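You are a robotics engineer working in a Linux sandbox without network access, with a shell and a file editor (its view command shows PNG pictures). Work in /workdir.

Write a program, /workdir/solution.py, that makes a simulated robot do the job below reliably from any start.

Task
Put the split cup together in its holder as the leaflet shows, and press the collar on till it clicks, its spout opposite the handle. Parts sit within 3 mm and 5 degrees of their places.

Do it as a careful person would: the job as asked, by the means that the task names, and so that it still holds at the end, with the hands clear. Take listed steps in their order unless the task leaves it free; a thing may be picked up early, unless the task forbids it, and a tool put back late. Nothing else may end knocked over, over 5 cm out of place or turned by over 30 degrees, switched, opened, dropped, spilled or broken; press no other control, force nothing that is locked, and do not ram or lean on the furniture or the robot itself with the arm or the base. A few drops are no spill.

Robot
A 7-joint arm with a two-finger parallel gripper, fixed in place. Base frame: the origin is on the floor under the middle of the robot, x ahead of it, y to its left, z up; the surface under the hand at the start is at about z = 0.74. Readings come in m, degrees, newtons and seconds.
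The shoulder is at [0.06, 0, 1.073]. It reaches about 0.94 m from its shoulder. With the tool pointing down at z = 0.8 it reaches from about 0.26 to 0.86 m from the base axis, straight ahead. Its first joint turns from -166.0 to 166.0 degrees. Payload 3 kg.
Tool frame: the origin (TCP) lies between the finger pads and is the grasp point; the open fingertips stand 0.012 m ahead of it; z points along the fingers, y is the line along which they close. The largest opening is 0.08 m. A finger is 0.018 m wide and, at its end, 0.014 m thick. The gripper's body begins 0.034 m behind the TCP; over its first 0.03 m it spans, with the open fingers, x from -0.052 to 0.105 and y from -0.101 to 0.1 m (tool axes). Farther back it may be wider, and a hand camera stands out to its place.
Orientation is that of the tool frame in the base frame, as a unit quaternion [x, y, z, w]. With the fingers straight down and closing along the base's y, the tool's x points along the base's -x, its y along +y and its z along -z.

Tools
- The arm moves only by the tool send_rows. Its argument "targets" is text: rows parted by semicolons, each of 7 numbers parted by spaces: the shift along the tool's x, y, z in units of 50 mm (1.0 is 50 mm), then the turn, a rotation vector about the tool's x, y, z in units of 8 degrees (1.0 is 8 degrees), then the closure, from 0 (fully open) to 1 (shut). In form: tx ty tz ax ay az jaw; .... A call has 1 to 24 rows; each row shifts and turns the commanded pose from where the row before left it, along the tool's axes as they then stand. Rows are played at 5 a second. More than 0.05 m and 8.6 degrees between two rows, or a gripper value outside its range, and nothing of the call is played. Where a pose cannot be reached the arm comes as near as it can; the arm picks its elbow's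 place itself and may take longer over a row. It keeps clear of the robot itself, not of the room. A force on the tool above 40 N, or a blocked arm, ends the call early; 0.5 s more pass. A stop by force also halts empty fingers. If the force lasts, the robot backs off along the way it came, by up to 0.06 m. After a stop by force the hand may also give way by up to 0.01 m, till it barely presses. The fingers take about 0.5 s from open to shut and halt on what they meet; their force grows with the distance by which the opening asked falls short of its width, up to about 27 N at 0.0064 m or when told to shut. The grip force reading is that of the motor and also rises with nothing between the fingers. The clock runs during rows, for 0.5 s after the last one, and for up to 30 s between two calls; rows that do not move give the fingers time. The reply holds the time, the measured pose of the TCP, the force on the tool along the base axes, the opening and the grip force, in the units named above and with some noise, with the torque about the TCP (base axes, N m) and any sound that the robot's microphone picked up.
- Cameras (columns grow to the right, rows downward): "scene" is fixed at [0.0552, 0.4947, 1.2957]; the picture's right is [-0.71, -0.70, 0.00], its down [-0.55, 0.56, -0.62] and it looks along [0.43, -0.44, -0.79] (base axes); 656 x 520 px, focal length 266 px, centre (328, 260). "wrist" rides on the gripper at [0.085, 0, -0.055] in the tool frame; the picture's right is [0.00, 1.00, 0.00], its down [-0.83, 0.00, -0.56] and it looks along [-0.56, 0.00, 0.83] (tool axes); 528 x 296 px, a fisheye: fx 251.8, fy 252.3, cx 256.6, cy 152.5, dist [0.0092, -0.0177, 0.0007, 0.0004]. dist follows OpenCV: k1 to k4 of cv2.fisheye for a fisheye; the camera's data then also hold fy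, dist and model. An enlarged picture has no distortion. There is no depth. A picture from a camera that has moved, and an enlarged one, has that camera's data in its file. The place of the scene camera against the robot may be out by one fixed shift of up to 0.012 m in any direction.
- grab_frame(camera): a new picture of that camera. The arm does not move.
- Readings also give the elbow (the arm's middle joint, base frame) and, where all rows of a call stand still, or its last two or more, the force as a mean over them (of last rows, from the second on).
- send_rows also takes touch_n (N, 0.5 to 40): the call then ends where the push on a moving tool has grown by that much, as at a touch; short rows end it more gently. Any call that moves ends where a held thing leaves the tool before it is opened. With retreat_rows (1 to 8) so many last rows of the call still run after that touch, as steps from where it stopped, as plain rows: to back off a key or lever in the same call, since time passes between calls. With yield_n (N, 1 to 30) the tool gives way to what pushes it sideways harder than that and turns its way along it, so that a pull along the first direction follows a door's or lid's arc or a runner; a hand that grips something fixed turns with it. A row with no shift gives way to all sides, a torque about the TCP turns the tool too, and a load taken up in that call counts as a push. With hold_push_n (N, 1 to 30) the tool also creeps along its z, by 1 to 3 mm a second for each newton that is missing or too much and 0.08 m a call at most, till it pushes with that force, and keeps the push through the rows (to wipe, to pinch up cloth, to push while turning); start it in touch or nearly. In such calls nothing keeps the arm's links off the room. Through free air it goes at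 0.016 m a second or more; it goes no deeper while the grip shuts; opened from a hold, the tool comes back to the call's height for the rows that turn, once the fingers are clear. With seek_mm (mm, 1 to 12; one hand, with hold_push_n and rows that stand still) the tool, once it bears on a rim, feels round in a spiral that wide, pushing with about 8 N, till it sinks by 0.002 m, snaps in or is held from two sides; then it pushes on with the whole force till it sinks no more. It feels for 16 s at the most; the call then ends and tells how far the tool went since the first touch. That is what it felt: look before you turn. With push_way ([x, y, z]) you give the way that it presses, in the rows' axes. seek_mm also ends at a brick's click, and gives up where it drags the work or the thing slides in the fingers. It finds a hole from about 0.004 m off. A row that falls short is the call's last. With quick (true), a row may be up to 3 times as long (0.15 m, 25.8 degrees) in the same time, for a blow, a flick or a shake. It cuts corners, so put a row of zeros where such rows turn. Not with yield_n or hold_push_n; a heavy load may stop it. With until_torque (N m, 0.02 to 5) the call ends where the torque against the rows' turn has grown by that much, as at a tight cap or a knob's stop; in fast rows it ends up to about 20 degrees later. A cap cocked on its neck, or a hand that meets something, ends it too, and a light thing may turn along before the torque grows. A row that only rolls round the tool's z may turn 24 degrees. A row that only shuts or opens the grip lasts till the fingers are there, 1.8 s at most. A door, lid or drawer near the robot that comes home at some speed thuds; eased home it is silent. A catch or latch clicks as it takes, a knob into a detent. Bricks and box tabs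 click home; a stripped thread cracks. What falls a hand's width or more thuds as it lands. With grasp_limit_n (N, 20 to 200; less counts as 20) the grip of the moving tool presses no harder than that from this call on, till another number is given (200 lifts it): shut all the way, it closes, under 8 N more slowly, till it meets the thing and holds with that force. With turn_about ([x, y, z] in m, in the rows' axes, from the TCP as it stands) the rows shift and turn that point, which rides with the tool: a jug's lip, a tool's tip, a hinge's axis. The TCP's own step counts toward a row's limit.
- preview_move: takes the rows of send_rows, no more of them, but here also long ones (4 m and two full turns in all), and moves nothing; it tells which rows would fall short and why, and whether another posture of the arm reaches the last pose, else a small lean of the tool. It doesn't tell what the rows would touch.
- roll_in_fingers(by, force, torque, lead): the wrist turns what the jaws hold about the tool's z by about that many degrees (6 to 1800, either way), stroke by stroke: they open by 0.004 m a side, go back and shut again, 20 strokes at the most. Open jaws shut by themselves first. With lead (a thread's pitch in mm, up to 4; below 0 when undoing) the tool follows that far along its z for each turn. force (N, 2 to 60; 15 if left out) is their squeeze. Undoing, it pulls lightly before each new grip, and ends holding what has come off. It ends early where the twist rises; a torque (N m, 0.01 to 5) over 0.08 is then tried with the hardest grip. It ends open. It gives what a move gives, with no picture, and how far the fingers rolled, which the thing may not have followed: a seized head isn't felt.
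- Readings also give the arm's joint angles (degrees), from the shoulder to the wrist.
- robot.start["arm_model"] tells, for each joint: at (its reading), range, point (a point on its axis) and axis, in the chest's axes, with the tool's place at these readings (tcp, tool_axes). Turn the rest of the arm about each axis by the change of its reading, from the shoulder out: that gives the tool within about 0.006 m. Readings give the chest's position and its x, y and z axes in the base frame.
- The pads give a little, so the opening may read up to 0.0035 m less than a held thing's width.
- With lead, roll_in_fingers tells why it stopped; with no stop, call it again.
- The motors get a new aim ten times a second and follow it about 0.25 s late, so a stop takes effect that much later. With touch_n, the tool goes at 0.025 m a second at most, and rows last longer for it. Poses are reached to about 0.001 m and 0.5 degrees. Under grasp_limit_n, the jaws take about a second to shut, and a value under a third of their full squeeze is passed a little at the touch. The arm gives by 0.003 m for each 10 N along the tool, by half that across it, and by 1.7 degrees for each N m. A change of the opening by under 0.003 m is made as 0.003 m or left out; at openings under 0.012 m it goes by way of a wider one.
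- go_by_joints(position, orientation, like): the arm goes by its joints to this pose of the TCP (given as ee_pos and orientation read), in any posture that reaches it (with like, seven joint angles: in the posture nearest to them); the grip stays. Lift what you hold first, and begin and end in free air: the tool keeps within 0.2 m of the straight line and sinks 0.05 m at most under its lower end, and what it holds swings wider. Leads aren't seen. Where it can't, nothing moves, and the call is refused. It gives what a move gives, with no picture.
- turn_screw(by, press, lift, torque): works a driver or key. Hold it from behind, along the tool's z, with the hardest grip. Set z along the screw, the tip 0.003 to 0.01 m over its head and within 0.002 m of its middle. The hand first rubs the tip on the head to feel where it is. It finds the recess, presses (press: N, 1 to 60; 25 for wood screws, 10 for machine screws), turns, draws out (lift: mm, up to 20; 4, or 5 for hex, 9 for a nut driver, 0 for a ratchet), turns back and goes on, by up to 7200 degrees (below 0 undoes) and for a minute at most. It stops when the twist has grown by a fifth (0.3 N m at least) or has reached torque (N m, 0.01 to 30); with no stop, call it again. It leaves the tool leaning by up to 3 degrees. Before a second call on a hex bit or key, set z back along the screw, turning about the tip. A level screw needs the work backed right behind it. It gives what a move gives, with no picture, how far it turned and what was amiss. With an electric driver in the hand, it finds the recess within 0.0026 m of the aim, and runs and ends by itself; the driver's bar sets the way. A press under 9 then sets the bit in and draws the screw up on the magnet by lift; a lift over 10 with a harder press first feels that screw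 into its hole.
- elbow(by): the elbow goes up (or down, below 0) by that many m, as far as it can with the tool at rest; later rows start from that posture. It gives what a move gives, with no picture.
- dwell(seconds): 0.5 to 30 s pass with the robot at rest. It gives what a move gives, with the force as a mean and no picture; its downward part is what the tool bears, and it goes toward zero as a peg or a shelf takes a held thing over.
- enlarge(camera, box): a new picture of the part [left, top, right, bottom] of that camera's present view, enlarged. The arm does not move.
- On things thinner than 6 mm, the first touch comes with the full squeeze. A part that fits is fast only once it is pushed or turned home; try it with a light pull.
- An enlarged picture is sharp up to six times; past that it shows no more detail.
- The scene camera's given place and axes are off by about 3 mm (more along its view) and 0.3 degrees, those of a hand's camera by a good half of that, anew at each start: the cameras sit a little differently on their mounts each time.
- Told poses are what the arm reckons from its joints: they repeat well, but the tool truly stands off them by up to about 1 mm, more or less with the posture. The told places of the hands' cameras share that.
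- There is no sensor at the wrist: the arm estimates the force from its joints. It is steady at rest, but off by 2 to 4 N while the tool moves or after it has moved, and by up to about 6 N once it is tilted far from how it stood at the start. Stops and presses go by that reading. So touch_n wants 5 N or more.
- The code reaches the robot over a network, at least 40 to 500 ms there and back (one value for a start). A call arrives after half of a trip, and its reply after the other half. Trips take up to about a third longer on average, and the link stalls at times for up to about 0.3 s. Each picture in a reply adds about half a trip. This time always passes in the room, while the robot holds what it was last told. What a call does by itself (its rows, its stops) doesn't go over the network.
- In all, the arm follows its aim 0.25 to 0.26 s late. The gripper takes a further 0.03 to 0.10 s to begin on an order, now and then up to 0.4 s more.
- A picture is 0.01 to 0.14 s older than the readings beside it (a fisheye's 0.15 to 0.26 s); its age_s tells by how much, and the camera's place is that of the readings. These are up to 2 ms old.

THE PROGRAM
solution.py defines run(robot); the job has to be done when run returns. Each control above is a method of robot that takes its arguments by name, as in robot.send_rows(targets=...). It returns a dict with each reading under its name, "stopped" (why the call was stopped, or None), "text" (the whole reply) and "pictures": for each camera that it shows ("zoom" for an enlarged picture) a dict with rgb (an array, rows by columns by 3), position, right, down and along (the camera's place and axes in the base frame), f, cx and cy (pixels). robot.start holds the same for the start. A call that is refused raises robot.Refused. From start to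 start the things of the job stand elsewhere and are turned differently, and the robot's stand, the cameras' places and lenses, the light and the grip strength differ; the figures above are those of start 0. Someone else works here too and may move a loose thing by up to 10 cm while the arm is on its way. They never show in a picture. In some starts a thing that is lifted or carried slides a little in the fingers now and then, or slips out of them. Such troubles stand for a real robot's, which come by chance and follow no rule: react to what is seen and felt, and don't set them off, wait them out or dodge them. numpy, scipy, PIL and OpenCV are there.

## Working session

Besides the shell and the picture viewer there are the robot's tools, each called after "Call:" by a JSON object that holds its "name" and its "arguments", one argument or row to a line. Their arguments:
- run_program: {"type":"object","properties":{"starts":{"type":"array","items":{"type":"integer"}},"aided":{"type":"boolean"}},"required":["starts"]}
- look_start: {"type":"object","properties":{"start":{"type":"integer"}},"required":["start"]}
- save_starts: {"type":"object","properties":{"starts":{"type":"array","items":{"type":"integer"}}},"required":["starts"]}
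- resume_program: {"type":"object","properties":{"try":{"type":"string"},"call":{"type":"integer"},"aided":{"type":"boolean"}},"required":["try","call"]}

Start 0 reads:
time: 0.0
ee_pos: [0.3563, 0.4094, 1.0548]
orientation: [0.001, 1.0, 0.0, 0.0]
contact_force: [0.0, 0.0, 0.0]
torque: [0.0, 0.0, 0.0]
width: 0.08
grip_force: 0.1
joint angles: [53.8, -6.1, 0.3, 128.2, 0.1, 57.9, 54.1]
elbow: [0.0879, 0.0392, 1.3959]
chest position: [0.0001, 0.0, 1.0729]
chest axes: [[1.0, 0.0, 0.0], [0.0, 1.0, 0.0], [0.0, 0.0, 1.0]]
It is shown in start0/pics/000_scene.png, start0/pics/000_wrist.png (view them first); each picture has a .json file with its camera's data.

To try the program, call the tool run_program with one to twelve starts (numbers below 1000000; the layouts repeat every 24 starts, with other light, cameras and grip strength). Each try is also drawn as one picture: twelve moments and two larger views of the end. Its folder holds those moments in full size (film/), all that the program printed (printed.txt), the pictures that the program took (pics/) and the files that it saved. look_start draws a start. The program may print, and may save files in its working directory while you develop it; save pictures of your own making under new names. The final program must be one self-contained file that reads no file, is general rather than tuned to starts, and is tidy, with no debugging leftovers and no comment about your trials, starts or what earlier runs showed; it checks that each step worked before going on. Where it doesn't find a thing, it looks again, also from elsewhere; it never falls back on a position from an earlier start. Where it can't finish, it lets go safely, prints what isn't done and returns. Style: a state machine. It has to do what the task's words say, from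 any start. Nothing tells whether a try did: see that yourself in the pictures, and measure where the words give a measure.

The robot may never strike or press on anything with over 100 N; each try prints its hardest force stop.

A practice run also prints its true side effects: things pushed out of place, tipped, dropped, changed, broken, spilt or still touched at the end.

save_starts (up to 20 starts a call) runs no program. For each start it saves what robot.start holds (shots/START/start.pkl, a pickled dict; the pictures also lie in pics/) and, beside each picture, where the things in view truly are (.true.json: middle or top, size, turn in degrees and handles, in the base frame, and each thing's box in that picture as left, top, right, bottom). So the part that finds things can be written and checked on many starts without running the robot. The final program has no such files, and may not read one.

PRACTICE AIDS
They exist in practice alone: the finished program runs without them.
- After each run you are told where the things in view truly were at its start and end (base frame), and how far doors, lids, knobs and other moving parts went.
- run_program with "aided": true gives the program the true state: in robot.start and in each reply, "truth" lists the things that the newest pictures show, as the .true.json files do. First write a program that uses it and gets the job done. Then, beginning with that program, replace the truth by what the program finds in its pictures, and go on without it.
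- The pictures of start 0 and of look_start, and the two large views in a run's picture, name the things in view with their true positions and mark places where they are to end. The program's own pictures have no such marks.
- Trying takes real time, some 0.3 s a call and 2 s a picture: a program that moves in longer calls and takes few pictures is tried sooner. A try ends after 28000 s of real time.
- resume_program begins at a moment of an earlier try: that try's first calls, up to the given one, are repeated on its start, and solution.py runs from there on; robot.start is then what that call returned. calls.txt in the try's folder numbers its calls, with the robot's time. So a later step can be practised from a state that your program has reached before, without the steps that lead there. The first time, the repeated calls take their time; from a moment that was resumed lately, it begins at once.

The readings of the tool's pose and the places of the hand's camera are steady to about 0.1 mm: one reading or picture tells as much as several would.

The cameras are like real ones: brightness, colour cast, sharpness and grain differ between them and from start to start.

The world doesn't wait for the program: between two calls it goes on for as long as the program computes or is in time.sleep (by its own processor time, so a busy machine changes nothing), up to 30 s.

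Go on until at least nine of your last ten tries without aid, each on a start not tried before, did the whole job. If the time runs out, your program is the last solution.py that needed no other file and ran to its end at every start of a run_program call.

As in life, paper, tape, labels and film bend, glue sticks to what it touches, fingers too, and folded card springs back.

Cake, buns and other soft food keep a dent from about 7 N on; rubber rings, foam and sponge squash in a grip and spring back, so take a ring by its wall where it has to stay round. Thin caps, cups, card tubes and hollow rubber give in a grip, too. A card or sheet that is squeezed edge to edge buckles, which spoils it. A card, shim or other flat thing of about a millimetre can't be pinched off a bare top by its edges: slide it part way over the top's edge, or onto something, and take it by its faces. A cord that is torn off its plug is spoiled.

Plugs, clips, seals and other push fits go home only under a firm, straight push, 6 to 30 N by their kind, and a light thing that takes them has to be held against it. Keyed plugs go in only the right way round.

```bash
cd /workdir && ls -laR . | head -50 && cat start0/pics/*.json
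```

```text
.:
total 16
drwxr-xr-x  4 agent agent 4096 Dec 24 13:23 .
drwxr-xr-x 22 root  root  4096 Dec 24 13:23 ..
drwxr-xr-x  2 agent agent 4096 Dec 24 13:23 pics
drwxr-xr-x  3 agent agent 4096 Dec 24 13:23 start0

./pics:
total 8
drwxr-xr-x 2 agent agent 4096 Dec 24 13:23 .
drwxr-xr-x 4 agent agent 4096 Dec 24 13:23 ..

./start0:
total 12
drwxr-xr-x 3 agent agent 4096 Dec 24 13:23 .
drwxr-xr-x 4 agent agent 4096 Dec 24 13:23 ..
drwxr-xr-x 2 agent agent 4096 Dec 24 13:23 pics

./start0/pics:
total 780
drwxr-xr-x 2 agent agent   4096 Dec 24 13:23 .
drwxr-xr-x 3 agent agent   4096 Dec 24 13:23 ..
-rw-r--r-- 1 agent agent    198 Jan  1  1970 000_scene.json
-rw-r--r-- 1 agent agent 525936 Jan  1  1970 000_scene.png
-rw-r--r-- 1 agent agent    272 Jan  1  1970 000_wrist.json
-rw-r--r-- 1 agent agent 251365 Jan  1  1970 000_wrist.png
{"position": [0.0552, 0.4947, 1.2957], "right": [-0.7136, -0.7006, 0.0], "down": [-0.5516, 0.5618, -0.6165], "along": [0.432, -0.4399, -0.7873], "f": 266.5, "cx": 328.0, "cy": 260.0, "age_s": 0.028}{"position": [0.2719, 0.4102, 1.1092], "right": [0.0021, 1.0, 0.0005], "down": [0.8271, -0.0021, 0.5622], "along": [0.5622, -0.0007, -0.8271], "f": 251.8, "cx": 256.6, "cy": 152.5, "fy": 252.3, "dist": [0.0092, -0.0177, 0.0007, 0.0004], "model": "fisheye", "age_s": 0.237}
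```

View /workdir/start0/pics/000_scene.png

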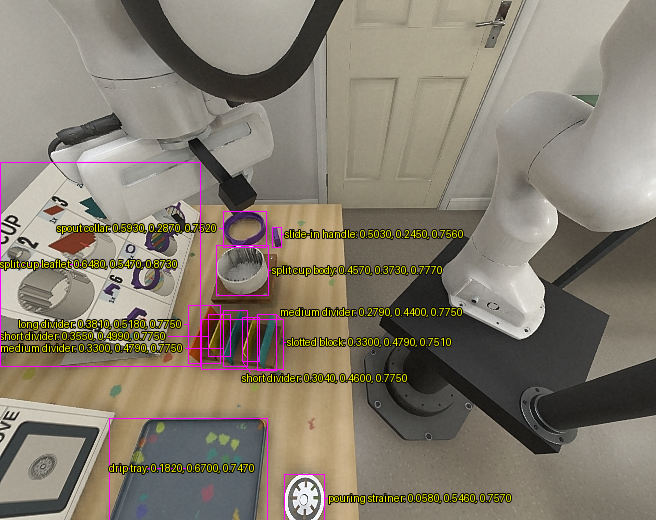

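View /workdir/start0/pics/000_wrist.png

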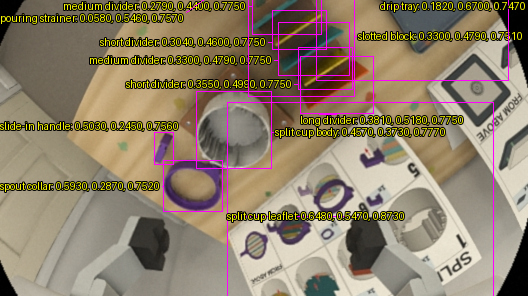

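Call:
{"name": "save_starts", "arguments": {
  "starts": [0,1,2,3,4,5,6,7,8,9,10,11]
}}

```text
shots/0: start.pkl, pics/000_scene.true.json, pics/000_wrist.true.json
shots/1: start.pkl, pics/000_scene.true.json, pics/000_wrist.true.json
shots/2: start.pkl, pics/000_scene.true.json, pics/000_wrist.true.json
shots/3: start.pkl, pics/000_scene.true.json, pics/000_wrist.true.json
shots/4: start.pkl, pics/000_scene.true.json, pics/000_wrist.true.json
shots/5: start.pkl, pics/000_scene.true.json, pics/000_wrist.true.json
shots/6: start.pkl, pics/000_scene.true.json, pics/000_wrist.true.json
shots/7: start.pkl, pics/000_scene.true.json, pics/000_wrist.true.json
shots/8: start.pkl, pics/000_scene.true.json, pics/000_wrist.true.json
shots/9: start.pkl, pics/000_scene.true.json, pics/000_wrist.true.json
shots/10: start.pkl, pics/000_scene.true.json, pics/000_wrist.true.json
shots/11: start.pkl, pics/000_scene.true.json, pics/000_wrist.true.json
```

Call:
{"name": "look_start", "arguments": {
  "start": 1
}}

```text
time: 0.0
ee_pos: [-0.1793, 0.4512, 1.0821]
orientation: [0.001, 1.0, 0.001, 0.0]
contact_force: [0.0, 0.0, 0.0]
torque: [0.0, 0.0, 0.0]
width: 0.0799
grip_force: 0.0
joint angles: [119.5, -6.8, -1.5, 124.8, -0.2, 61.9, 118.2]
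elbow: [0.04, 0.0399, 1.3969]
chest position: [-0.0001, -0.0002, 1.073]
chest axes: [[1.0, 0.0, 0.0], [0.0, 1.0, 0.0], [0.0, 0.0, 1.0]]
pictures: runs/002_start1/pics/000_scene.png, runs/002_start1/pics/000_wrist.png
```

```bash
cd /workdir && ls -R shots/0 && cat shots/0/pics/000_scene.true.json && python3 -c "
import pickle
d=pickle.load(open('shots/0/start.pkl','rb'))
for k,v in d.items():
    if k=='pictures':
        for c,p in v.items(): print(c,{a:(b.shape if a=='rgb' else b) for a,b in p.items()})
    else: print(k,v)
"; nproc; free -g; python3 -V; pip list 2>/dev/null
```

```text
shots/0:
pics
start.pkl

shots/0/pics:
000_scene.json
000_scene.png
000_scene.true.json
000_wrist.json
000_wrist.png
000_wrist.true.json
{"time_s": 0.0, "things": [{"name": "short divider", "centre": [0.355, 0.499, 0.775], "size": [0.069, 0.003, 0.058], "yaw": -53.0, "tilt": 0, "foot_top_z": [0.746, 0.804], "box": [208, 314, 230, 356]}, {"name": "medium divider", "centre": [0.279, 0.44, 0.775], "size": [0.092, 0.003, 0.058], "yaw": -53.0, "tilt": 0, "foot_top_z": [0.746, 0.804], "box": [257, 314, 276, 370]}, {"name": "long divider", "centre": [0.381, 0.518, 0.775], "size": [0.099, 0.003, 0.058], "yaw": -53.0, "tilt": 0, "foot_top_z": [0.746, 0.804], "box": [188, 305, 220, 363]}, {"name": "medium divider", "centre": [0.33, 0.479, 0.775], "size": [0.092, 0.003, 0.058], "yaw": -53.0, "tilt": 0, "foot_top_z": [0.746, 0.804], "box": [223, 310, 247, 366]}, {"name": "short divider", "centre": [0.304, 0.46, 0.775], "size": [0.069, 0.003, 0.058], "yaw": -53.0, "tilt": 0, "foot_top_z": [0.746, 0.804], "box": [242, 317, 259, 361]}, {"name": "slide-in handle", "centre": [0.503, 0.245, 0.756], "size": [0.046, 0.016, 0.032], "yaw": -30.0, "tilt": 0, "foot_top_z": [0.74, 0.772], "box": [272, 227, 281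, 247]}, {"name": "spout collar", "centre": [0.593, 0.287, 0.752], "size": [0.136, 0.113, 0.024], "yaw": -47.0, "tilt": 0, "foot_top_z": [0.74, 0.764], "box": [223, 211, 266, 247]}, {"name": "split cup body", "centre": [0.457, 0.373, 0.777], "size": [0.114, 0.105, 0.062], "yaw": -45.0, "tilt": 0, "foot_top_z": [0.746, 0.808], "box": [216, 245, 268, 295]}, {"name": "slotted block", "centre": [0.33, 0.479, 0.751], "size": [0.08, 0.16, 0.022], "yaw": -53.0, "tilt": 0, "foot_top_z": [0.74, 0.762], "box": [201, 319, 283, 369]}, {"name": "split cup leaflet", "centre": [0.648, 0.547, 0.873], "size": [0.42, 0.193, 0.265], "yaw": -39.0, "tilt": 0, "foot_top_z": [0.74, 1.005], "box": [0, 162, 200, 366]}, {"name": "drip tray", "centre": [0.182, 0.67, 0.747], "size": [0.21, 0.21, 0.014], "yaw": -45.0, "tilt": 0, "foot_top_z": [0.74, 0.754], "box": [109, 418, 267, 520]}, {"name": "pouring strainer", "centre": [0.058, 0.546, 0.757], "size": [0.054, 0.053, 0.034], "yaw": -45.0, "tilt": 0, "foot_top_z": [0.74, 0.774], "box": [284, 474, 324, 520]}]}stopped None
text time: 0.0
ee_pos: [0.3563, 0.4094, 1.0548]
orientation: [0.001, 1.0, 0.0, 0.0]
contact_force: [0.0, 0.0, 0.0]
torque: [0.0, 0.0, 0.0]
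width: 0.08
grip_force: 0.1
joint angles: [53.8, -6.1, 0.3, 128.2, 0.1, 57.9, 54.1]
elbow: [0.0879, 0.0392, 1.3959]
chest position: [0.0001, 0.0, 1.0729]
chest axes: [[1.0, 0.0, 0.0], [0.0, 1.0, 0.0], [0.0, 0.0, 1.0]]
time 0.0
ee_pos [0.3563, 0.4094, 1.0548]
orientation [0.001, 1.0, 0.0, 0.0]
contact_force [0.0, 0.0, 0.0]
torque [0.0, 0.0, 0.0]
width 0.08
grip_force 0.1
joint angles [53.8, -6.1, 0.3, 128.2, 0.1, 57.9, 54.1]
elbow [0.0879, 0.0392, 1.3959]
chest position [0.0001, 0.0, 1.0729]
chest axes [[1.0, 0.0, 0.0], [0.0, 1.0, 0.0], [0.0, 0.0, 1.0]]
scene {'position': array([0.0552, 0.4947, 1.2957]), 'right': array([-0.7136, -0.7006,  0.    ]), 'down': array([-0.5516,  0.5618, -0.6165]), 'along': array([ 0.432 , -0.4399, -0.7873]), 'f': 266.5, 'cx': 328.0, 'cy': 260.0, 'age_s': 0.028, 'rgb': (520, 656, 3)}
wrist {'position': array([0.2719, 0.4102, 1.1092]), 'right': array([2.1e-03, 1.0e+00, 5.0e-04]), 'down': array([ 0.8271, -0.0021,  0.5622]), 'along': array([ 5.622e-01, -7.000e-04, -8.271e-01]), 'f': 251.8, 'cx': 256.6, 'cy': 152.5, 'fy': 252.3, 'dist': array([ 0.0092, -0.0177,  0.0007,  0.0004]), 'model': 'fisheye', 'age_s': 0.237, 'rgb': (296, 528, 3)}
arm_model {'at': [53.82, -6.12, 0.26, 128.21, 0.05, 57.93, 54.12], 'range': [[-164.0, 164.0], [-99.0, 99.0], [-164.0, 164.0], [6.0, 174.0], [-164.0, 164.0], [-33.0, 179.0], [-209.0, 119.0]], 'point': [[0.06, 0.0, 0.0], [0.06, 0.0, 0.0], [0.0401, -0.0272, 0.3142], [0.0882, 0.0393, 0.323], [0.3048, 0.3382, 0.1889], [0.3048, 0.3382, 0.1889], [0.3565, 0.4094, 0.0818]], 'axis': [[0.0, 0.0, 1.0], [-0.8072, 0.5903, 0.0], [-0.0629, -0.086, 0.9943], [-0.8099, 0.5866, -0.0005], [0.4972, 0.6859, -0.5313], [-0.8096, 0.587, 0.0003], [-0.0004, -0.0002, -1.0]], 'slides': [False, False, False, False, False, False, False], 'tcp': [0.3564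, 0.4094, -0.0182], 'tool_axes': [[-1.0, 0.0012, 0.0004], [0.0012, 1.0, -0.0002], [-0.0004, -0.0002, -1.0]]}
2
               total        used        free      shared  buff/cache   available
Mem:               3           0           3           0           0           3
Swap:              0           0           0
Python 3.13.15
```

View /workdir/runs/002_start1/pics/000_scene.png

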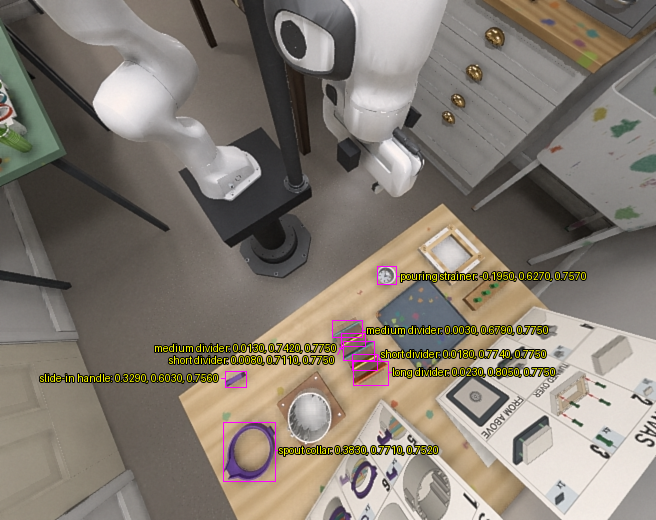

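Call:
{"name": "save_starts", "arguments": {
  "starts": [12,13,14,15,16,17,18,19,20,21,22,23]
}}

```text
shots/12: start.pkl, pics/000_scene.true.json, pics/000_wrist.true.json
shots/13: start.pkl, pics/000_scene.true.json, pics/000_wrist.true.json
shots/14: start.pkl, pics/000_scene.true.json, pics/000_wrist.true.json
shots/15: start.pkl, pics/000_scene.true.json, pics/000_wrist.true.json
shots/16: start.pkl, pics/000_scene.true.json, pics/000_wrist.true.json
shots/17: start.pkl, pics/000_scene.true.json, pics/000_wrist.true.json
shots/18: start.pkl, pics/000_scene.true.json, pics/000_wrist.true.json
shots/19: start.pkl, pics/000_scene.true.json, pics/000_wrist.true.json
shots/20: start.pkl, pics/000_scene.true.json, pics/000_wrist.true.json
shots/21: start.pkl, pics/000_scene.true.json, pics/000_wrist.true.json
shots/22: start.pkl, pics/000_scene.true.json, pics/000_wrist.true.json
shots/23: start.pkl, pics/000_scene.true.json, pics/000_wrist.true.json
```

```bash
cd /workdir && mkdir -p tmp && cat > tmp/mont.py <<'E'
import pickle,json,numpy as np,cv2
for cam in ['scene','wrist']:
  for k in range(4 if cam=='scene' else 2):
    n=6 if cam=='scene' else 12
    ims=[]
    for s in range(k*n,k*n+n):
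        d=pickle.load(open(f'shots/{s}/start.pkl','rb'))
        im=d['pictures'][cam]['rgb'][:,:,::-1].copy()
        cv2.putText(im,str(s),(5,25),0,0.9,(0,0,255),2)
        ims.append(im)
    h=max(i.shape[0] for i in ims);w=max(i.shape[1] for i in ims)
    ims=[np.pad(i,((0,h-i.shape[0]),(0,w-i.shape[1]),(0,0))) for i in ims]
    cv2.imwrite(f'tmp/{cam}{k}.png',np.vstack([np.hstack(ims[i:i+3]) for i in range(0,n,3)]))
for s in range(24):
    d=pickle.load(open(f'shots/{s}/start.pkl','rb'))
    T={}
    for cam in ['scene','wrist']:
        for t in json.load(open(f'shots/{s}/pics/000_{cam}.true.json'))['things']:
            T[(t['name'],tuple(t['centre']))]=t
    print('==',s,d['ee_pos'],d['orientation'],'chest',d['chest position'],'scene',d['pictures']['scene']['position'],d['pictures']['scene']['f'],d['pictures']['scene']['rgb'].shape,d['pictures']['wrist']['rgb'].shape,d['pictures']['wrist']['f'], 'j1',d['arm_model']['point'][0])
    for k,t in sorted(T.items()):
        if s<3 or t['name'] in('split cup body','slotted block','spout collar','slide-in handle','split cup leaflet'):
            print('   ',t['name'],t['centre'],t['size'],t['yaw'],'r=%.2f'%np.hypot(t['centre'][0]-0.06,t['centre'][1]))
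E
python3 tmp/mont.py
```

```text
== 0 [0.3563, 0.4094, 1.0548] [0.001, 1.0, 0.0, 0.0] chest [0.0001, 0.0, 1.0729] scene [0.0552 0.4947 1.2957] 266.5 (520, 656, 3) (296, 528, 3) 251.8 j1 [0.06, 0.0, 0.0]
    drip tray [0.182, 0.67, 0.747] [0.21, 0.21, 0.014] -45.0 r=0.68
    long divider [0.381, 0.518, 0.775] [0.099, 0.003, 0.058] -53.0 r=0.61
    medium divider [0.279, 0.44, 0.775] [0.092, 0.003, 0.058] -53.0 r=0.49
    medium divider [0.33, 0.479, 0.775] [0.092, 0.003, 0.058] -53.0 r=0.55
    pouring strainer [0.058, 0.546, 0.757] [0.054, 0.053, 0.034] -45.0 r=0.55
    short divider [0.304, 0.46, 0.775] [0.069, 0.003, 0.058] -53.0 r=0.52
    short divider [0.355, 0.499, 0.775] [0.069, 0.003, 0.058] -53.0 r=0.58
    slide-in handle [0.503, 0.245, 0.756] [0.046, 0.016, 0.032] -30.0 r=0.51
    slotted block [0.33, 0.479, 0.751] [0.08, 0.16, 0.022] -53.0 r=0.55
    split cup body [0.457, 0.373, 0.777] [0.114, 0.105, 0.062] -45.0 r=0.54
    split cup leaflet [0.648, 0.547, 0.873] [0.42, 0.193, 0.265] -39.0 r=0.80
    spout collar [0.593, 0.287, 0.752] [0.136, 0.113, 0.024] -47.0 r=0.61
== 1 [-0.1793, 0.4512, 1.0821] [0.001, 1.0, 0.001, 0.0] chest [-0.0001, -0.0002, 1.073] scene [0.0479 0.6471 1.4537] 224.8 (520, 656, 3) (296, 528, 3) 251.8 j1 [0.06, 0.0, 0.0]
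    long divider [0.023, 0.805, 0.775] [0.099, 0.003, 0.058] -9.0 r=0.81
    medium divider [0.003, 0.679, 0.775] [0.092, 0.003, 0.058] -9.0 r=0.68
    medium divider [0.013, 0.742, 0.775] [0.092, 0.003, 0.058] -9.0 r=0.74
    pouring strainer [-0.195, 0.627, 0.757] [0.054, 0.053, 0.034] 0.0 r=0.68
    short divider [0.008, 0.711, 0.775] [0.069, 0.003, 0.058] -9.0 r=0.71
    short divider [0.018, 0.774, 0.775] [0.069, 0.003, 0.058] -9.0 r=0.78
    slide-in handle [0.329, 0.603, 0.756] [0.046, 0.016, 0.032] 172.0 r=0.66
    spout collar [0.383, 0.771, 0.752] [0.136, 0.113, 0.024] -176.0 r=0.84
== 2 [0.4521, 0.3005, 1.0505] [0.0, 1.0, 0.001, 0.0] chest [-0.0, -0.0001, 1.073] scene [0.0585 0.5027 1.2971] 265.5 (520, 656, 3) (296, 528, 3) 251.8 j1 [0.06, 0.0, 0.0]
    long divider [0.53, 0.613, 0.775] [0.099, 0.003, 0.058] -17.0 r=0.77
    medium divider [0.492, 0.491, 0.775] [0.092, 0.003, 0.058] -17.0 r=0.65
    medium divider [0.511, 0.552, 0.775] [0.092, 0.003, 0.058] -17.0 r=0.71
    short divider [0.502, 0.522, 0.775] [0.069, 0.003, 0.058] -17.0 r=0.68
    short divider [0.521, 0.583, 0.775] [0.069, 0.003, 0.058] -17.0 r=0.74
    slide-in handle [0.617, 0.28, 0.756] [0.046, 0.016, 0.032] 173.0 r=0.62
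    slotted block [0.511, 0.552, 0.751] [0.08, 0.16, 0.022] -17.0 r=0.71
    split cup body [0.669, 0.444, 0.777] [0.114, 0.105, 0.062] -45.0 r=0.75
    spout collar [0.788, 0.325, 0.752] [0.136, 0.113, 0.024] -160.0 r=0.80
== 3 [0.424, 0.0526, 1.0458] [0.0, 1.0, 0.0, -0.001] chest [0.0001, 0.0, 1.073] scene [0.0592 0.4967 1.2982] 329.8 (520, 656, 3) (296, 528, 3) 251.8 j1 [0.06, 0.0, 0.0]
    slide-in handle [0.516, 0.192, 0.756] [0.046, 0.016, 0.032] -122.0 r=0.49
    spout collar [0.707, 0.307, 0.752] [0.136, 0.113, 0.024] -117.0 r=0.72
== 4 [-0.0223, 0.5006, 1.0593] [0.0, 1.0, -0.002, -0.001] chest [-0.0, -0.0002, 1.0731] scene [0.395  0.4975 1.4545] 334.3 (520, 656, 3) (296, 528, 3) 251.8 j1 [0.06, 0.0, 0.0]
    slide-in handle [0.106, 0.517, 0.756] [0.046, 0.016, 0.032] -70.0 r=0.52
    slotted block [0.025, 0.726, 0.751] [0.08, 0.16, 0.022] 1.0 r=0.73
    split cup body [0.209, 0.687, 0.777] [0.114, 0.105, 0.062] 0.0 r=0.70
    spout collar [0.226, 0.536, 0.752] [0.136, 0.113, 0.024] -2.0 r=0.56
== 5 [0.3586, 0.4298, 1.0751] [0.001, 1.0, 0.0, 0.0] chest [-0.0, 0.0, 1.073] scene [0.3966 0.6497 1.4536] 258.3 (520, 656, 3) (296, 528, 3) 251.8 j1 [0.06, 0.0, 0.0]
    slide-in handle [0.198, 0.479, 0.756] [0.046, 0.016, 0.032] 177.0 r=0.50
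    split cup body [0.159, 0.587, 0.777] [0.114, 0.105, 0.062] 0.0 r=0.60
    spout collar [0.36, 0.595, 0.752] [0.136, 0.113, 0.024] 44.0 r=0.67
== 6 [0.3881, 0.1338, 1.0764] [0.0, 1.0, 0.0, 0.0] chest [0.0002, -0.0002, 1.073] scene [0.4027 0.6437 1.4552] 314.7 (520, 656, 3) (296, 528, 3) 251.8 j1 [0.06, 0.0, 0.0]
    slide-in handle [0.738, 0.199, 0.756] [0.046, 0.016, 0.032] -117.0 r=0.71
    spout collar [0.801, 0.318, 0.752] [0.136, 0.113, 0.024] -158.0 r=0.81
== 7 [0.4788, 0.0787, 1.0996] [0.0, 1.0, 0.0, 0.0] chest [0.0002, 0.0001, 1.0731] scene [0.2275 0.6446 1.2976] 269.0 (520, 656, 3) (296, 528, 3) 251.8 j1 [0.06, 0.0, 0.0]
    slide-in handle [0.419, 0.151, 0.756] [0.046, 0.016, 0.032] -106.0 r=0.39
    split cup body [0.528, 0.302, 0.777] [0.114, 0.105, 0.062] -45.0 r=0.56
    spout collar [0.586, 0.122, 0.752] [0.136, 0.113, 0.024] 61.0 r=0.54
== 8 [0.355, 0.3305, 1.0608] [0.0, 1.0, 0.0, 0.0] chest [0.0, 0.0, 1.0731] scene [0.3981 0.6438 1.295 ] 219.8 (520, 656, 3) (296, 528, 3) 251.8 j1 [0.06, 0.0, 0.0]
    slide-in handle [0.35, 0.597, 0.756] [0.046, 0.016, 0.032] -129.0 r=0.66
    spout collar [0.34, 0.723, 0.752] [0.136, 0.113, 0.024] -3.0 r=0.78
== 9 [0.2527, 0.4455, 1.0753] [-0.001, 1.0, -0.001, 0.0] chest [0.0, -0.0001, 1.0729] scene [0.3979 0.6429 1.2957] 228.2 (520, 656, 3) (296, 528, 3) 251.8 j1 [0.06, 0.0, 0.0]
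    slide-in handle [0.495, 0.366, 0.756] [0.046, 0.016, 0.032] 91.0 r=0.57
    slotted block [0.517, 0.553, 0.751] [0.08, 0.16, 0.022] -80.0 r=0.72
    spout collar [0.663, 0.202, 0.752] [0.136, 0.113, 0.024] -26.0 r=0.64
== 10 [0.0905, 0.4252, 1.0429] [0.0, 1.0, 0.0, 0.0] chest [-0.0001, 0.0, 1.0731] scene [0.3971 0.5013 1.4536] 310.1 (520, 656, 3) (296, 528, 3) 251.8 j1 [0.06, 0.0, 0.0]
    slide-in handle [0.405, 0.606, 0.756] [0.046, 0.016, 0.032] -99.0 r=0.70
    slotted block [0.093, 0.645, 0.751] [0.08, 0.16, 0.022] 3.0 r=0.65
    split cup body [0.259, 0.737, 0.777] [0.114, 0.105, 0.062] 0.0 r=0.76
    spout collar [0.437, 0.707, 0.752] [0.136, 0.113, 0.024] 180.0 r=0.80
== 11 [0.4941, 0.2618, 1.0678] [0.0, 1.0, 0.0, 0.0] chest [0.0, 0.0001, 1.0731] scene [0.2195 0.6442 1.4547] 256.0 (520, 656, 3) (296, 528, 3) 251.8 j1 [0.06, 0.0, 0.0]
    slide-in handle [0.571, 0.271, 0.756] [0.046, 0.016, 0.032] -83.0 r=0.58
    slotted block [0.34, 0.494, 0.751] [0.08, 0.16, 0.022] -10.0 r=0.57
    split cup body [0.528, 0.444, 0.777] [0.114, 0.105, 0.062] -45.0 r=0.65
    spout collar [0.688, 0.353, 0.752] [0.136, 0.113, 0.024] 135.0 r=0.72
== 12 [0.1263, 0.3729, 1.0014] [0.002, 1.0, -0.002, -0.001] chest [-0.0, -0.0001, 1.0729] scene [0.0534 0.5042 1.4544] 255.9 (520, 656, 3) (296, 528, 3) 251.8 j1 [0.06, 0.0, 0.0]
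    slide-in handle [0.286, 0.488, 0.756] [0.046, 0.016, 0.032] 20.0 r=0.54
    slotted block [0.119, 0.618, 0.751] [0.08, 0.16, 0.022] 2.0 r=0.62
    split cup body [0.259, 0.637, 0.777] [0.114, 0.105, 0.062] 0.0 r=0.67
    spout collar [0.442, 0.605, 0.752] [0.136, 0.113, 0.024] -4.0 r=0.72
== 13 [0.0409, 0.4047, 1.0714] [0.0, 1.0, 0.0, 0.001] chest [-0.0, -0.0001, 1.073] scene [0.0505 0.6449 1.2942] 219.8 (520, 656, 3) (296, 528, 3) 251.8 j1 [0.06, 0.0, 0.0]
    slide-in handle [0.373, 0.599, 0.756] [0.046, 0.016, 0.032] 9.0 r=0.68
    slotted block [0.027, 0.681, 0.751] [0.08, 0.16, 0.022] -35.0 r=0.68
    spout collar [0.38, 0.712, 0.752] [0.136, 0.113, 0.024] -2.0 r=0.78
== 14 [0.4364, 0.2222, 1.0291] [0.0, 1.0, 0.0, 0.0] chest [0.0, -0.0001, 1.0731] scene [0.4007 0.4949 1.2943] 257.6 (520, 656, 3) (296, 528, 3) 251.8 j1 [0.06, 0.0, 0.0]
    slide-in handle [0.341, 0.303, 0.756] [0.046, 0.016, 0.032] -21.0 r=0.41
    slotted block [0.395, 0.481, 0.751] [0.08, 0.16, 0.022] -35.0 r=0.59
    split cup body [0.528, 0.373, 0.777] [0.114, 0.105, 0.062] -45.0 r=0.60
    spout collar [0.614, 0.205, 0.752] [0.136, 0.113, 0.024] 178.0 r=0.59
== 15 [0.4432, 0.2389, 1.0807] [0.0, 1.0, 0.0, 0.0] chest [0.0, 0.0, 1.073] scene [0.0601 0.4961 1.3001] 255.7 (520, 656, 3) (296, 528, 3) 251.8 j1 [0.06, 0.0, 0.0]
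    slide-in handle [0.705, 0.483, 0.756] [0.046, 0.016, 0.032] 159.0 r=0.81
    split cup body [0.634, 0.408, 0.777] [0.114, 0.105, 0.062] -45.0 r=0.70
    spout collar [0.682, 0.2, 0.752] [0.136, 0.113, 0.024] -39.0 r=0.65
== 16 [0.412, 0.2963, 1.0918] [0.0, 1.0, 0.0, 0.0] chest [0.0, -0.0001, 1.073] scene [ 0.4031 -0.639   1.4614] 267.2 (520, 656, 3) (296, 528, 3) 251.8 j1 [0.06, 0.0, 0.0]
    slide-in handle [0.603, 0.112, 0.756] [0.046, 0.016, 0.032] 52.0 r=0.55
    spout collar [0.883, -0.226, 0.752] [0.136, 0.113, 0.024] 66.0 r=0.85
== 17 [0.0932, 0.4389, 1.0891] [-0.001, 1.0, 0.001, 0.0] chest [-0.0001, -0.0001, 1.073] scene [0.3967 0.6459 1.4544] 278.3 (520, 656, 3) (296, 528, 3) 251.8 j1 [0.06, 0.0, 0.0]
    slide-in handle [0.539, 0.519, 0.756] [0.046, 0.016, 0.032] 96.0 r=0.71
    slotted block [0.352, 0.501, 0.751] [0.08, 0.16, 0.022] -46.0 r=0.58
    spout collar [0.606, 0.3, 0.752] [0.136, 0.113, 0.024] -104.0 r=0.62
== 18 [0.3847, 0.2955, 1.0232] [0.0, 1.0, 0.0, 0.0] chest [-0.0001, -0.0001, 1.0728] scene [0.2255 0.6444 1.2961] 335.9 (520, 656, 3) (296, 528, 3) 251.8 j1 [0.06, 0.0, 0.0]
    slide-in handle [0.501, 0.218, 0.756] [0.046, 0.016, 0.032] 145.0 r=0.49
    slotted block [0.42, 0.479, 0.751] [0.08, 0.16, 0.022] -15.0 r=0.60
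    split cup body [0.598, 0.373, 0.777] [0.114, 0.105, 0.062] -45.0 r=0.65
    spout collar [0.728, 0.251, 0.752] [0.136, 0.113, 0.024] -94.0 r=0.71
== 19 [0.3931, 0.1192, 1.0289] [0.0, 1.0, 0.0, 0.0] chest [-0.0001, 0.0003, 1.073] scene [0.402 0.496 1.454] 274.9 (520, 656, 3) (296, 528, 3) 251.8 j1 [0.06, 0.0, 0.0]
    slide-in handle [0.528, 0.128, 0.756] [0.046, 0.016, 0.032] -60.0 r=0.49
    split cup body [0.528, 0.373, 0.777] [0.114, 0.105, 0.062] -45.0 r=0.60
    spout collar [0.672, 0.242, 0.752] [0.136, 0.113, 0.024] 77.0 r=0.66
== 20 [0.3129, 0.4454, 1.0301] [0.0, 1.0, 0.0, 0.0] chest [-0.0001, 0.0001, 1.073] scene [0.2197 0.5027 1.2934] 260.1 (520, 656, 3) (296, 528, 3) 251.8 j1 [0.06, 0.0, 0.0]
    slide-in handle [0.183, 0.516, 0.756] [0.046, 0.016, 0.032] 23.0 r=0.53
    split cup body [0.159, 0.687, 0.777] [0.114, 0.105, 0.062] 0.0 r=0.69
    spout collar [0.323, 0.69, 0.752] [0.136, 0.113, 0.024] 166.0 r=0.74
== 21 [0.0344, 0.3807, 1.0767] [0.001, 1.0, 0.0, 0.0] chest [-0.0002, 0.0002, 1.0731] scene [0.3976 0.6445 1.4548] 291.4 (520, 656, 3) (296, 528, 3) 251.8 j1 [0.06, 0.0, 0.0]
    slide-in handle [0.375, 0.36, 0.756] [0.046, 0.016, 0.032] -123.0 r=0.48
    spout collar [0.66, 0.295, 0.752] [0.136, 0.113, 0.024] -150.0 r=0.67
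== 22 [0.0872, 0.3668, 1.045] [0.0, 1.0, -0.001, -0.002] chest [0.0001, -0.0, 1.0729] scene [0.3977 0.497  1.4538] 314.3 (520, 656, 3) (296, 528, 3) 251.8 j1 [0.06, 0.0, 0.0]
    slide-in handle [0.468, 0.209, 0.756] [0.046, 0.016, 0.032] -5.0 r=0.46
    slotted block [0.371, 0.417, 0.751] [0.08, 0.16, 0.022] -21.0 r=0.52
    spout collar [0.633, 0.244, 0.752] [0.136, 0.113, 0.024] 60.0 r=0.62
== 23 [0.1792, 0.399, 1.0101] [0.0, 1.0, 0.001, 0.0] chest [-0.0, 0.0001, 1.073] scene [0.0488 0.6458 1.2939] 230.5 (520, 656, 3) (296, 528, 3) 251.8 j1 [0.06, 0.0, 0.0]
    slide-in handle [0.393, 0.503, 0.756] [0.046, 0.016, 0.032] -64.0 r=0.60
    slotted block [0.035, 0.681, 0.751] [0.08, 0.16, 0.022] 29.0 r=0.68
    split cup body [0.209, 0.637, 0.777] [0.114, 0.105, 0.062] 0.0 r=0.65
    spout collar [0.376, 0.697, 0.752] [0.136, 0.113, 0.024] -161.0 r=0.77
```

View /workdir/tmp/scene0.png

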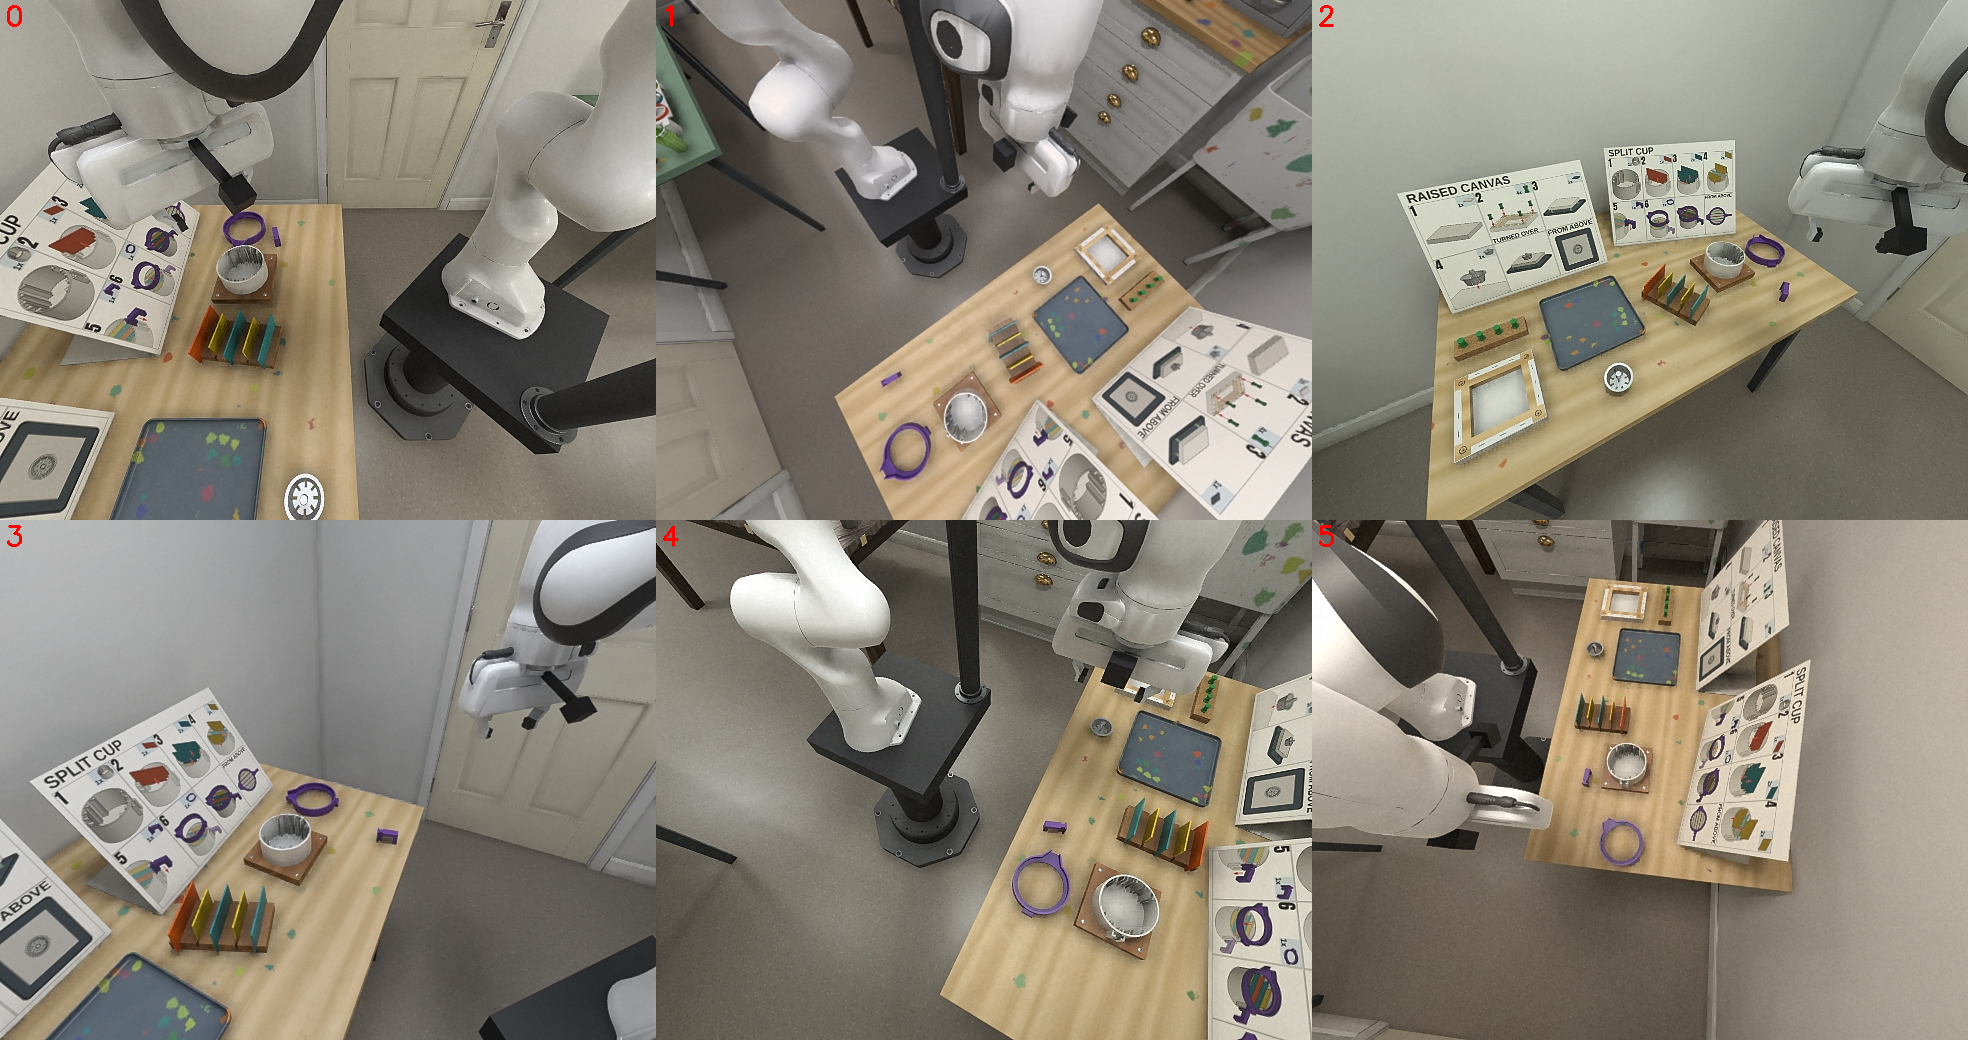

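View /workdir/tmp/wrist0.png

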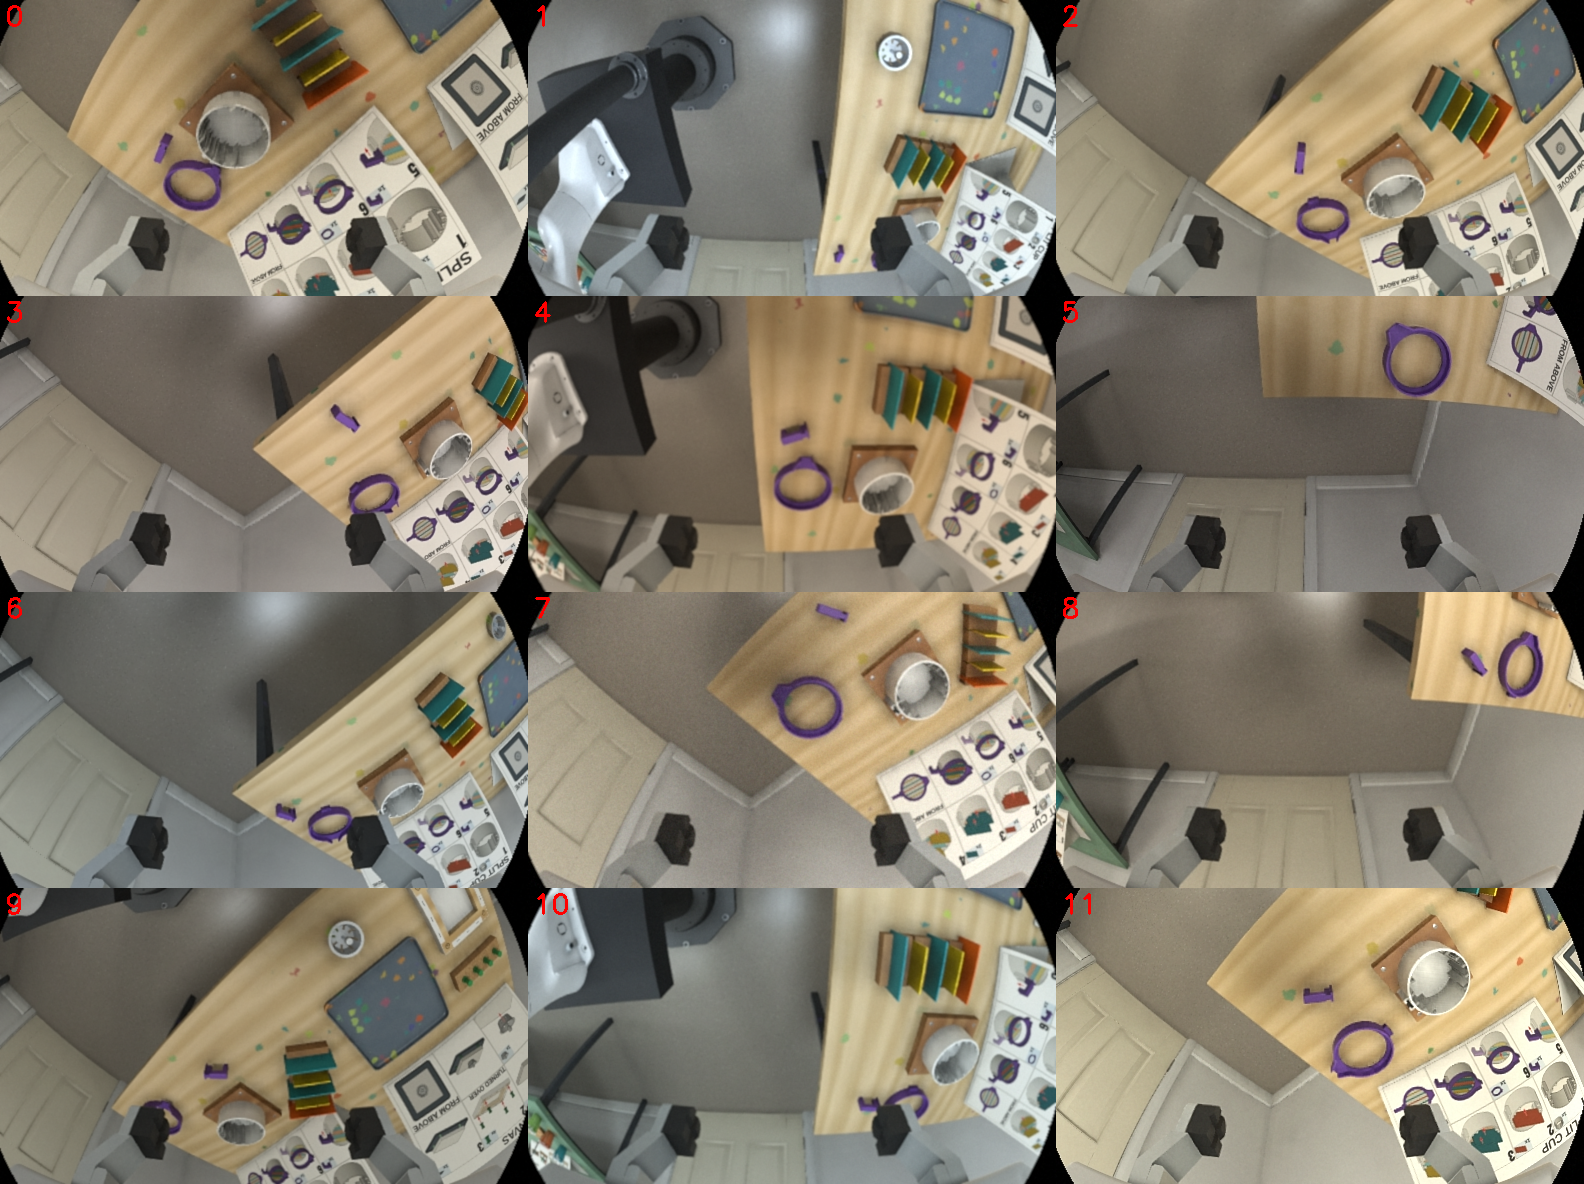

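```bash
cd /workdir && python3 -c "
import cv2,numpy as np
a=[cv2.resize(cv2.imread(f'tmp/scene{k}.png'),None,fx=0.66,fy=0.66,interpolation=cv2.INTER_AREA) for k in (1,2,3)]
cv2.imwrite('tmp/a.png',np.vstack(a))"
cat > solution.py <<'E'
import numpy as np, cv2
def run(robot):
    print(robot.start.get('truth'))
    r=robot.enlarge(camera='scene',box=[285,135,430,250])
    print(r['text'], {k:(v if k!='rgb' else v.shape) for k,v in r['pictures']['zoom'].items()})
    r=robot.enlarge(camera='scene',box=[288,145,362,205])
    r=robot.enlarge(camera='scene',box=[352,140,426,200])
    r=robot.enlarge(camera='scene',box=[290,190,364,250])
    r=robot.enlarge(camera='scene',box=[352,185,426,245])
    r=robot.enlarge(camera='wrist',box=[280,120,400,230])
    print(r['text'], {k:(v if k!='rgb' else v.shape) for k,v in r['pictures']['zoom'].items()})
    r=robot.send_rows(targets='0 0 0 0 0 0 0')
    print(r['text'], r.keys(), r['pictures'].keys())
    r=robot.preview_move(targets='0 0 10 0 0 0 0')
    print(r)
E
```

```text
(no output)
```

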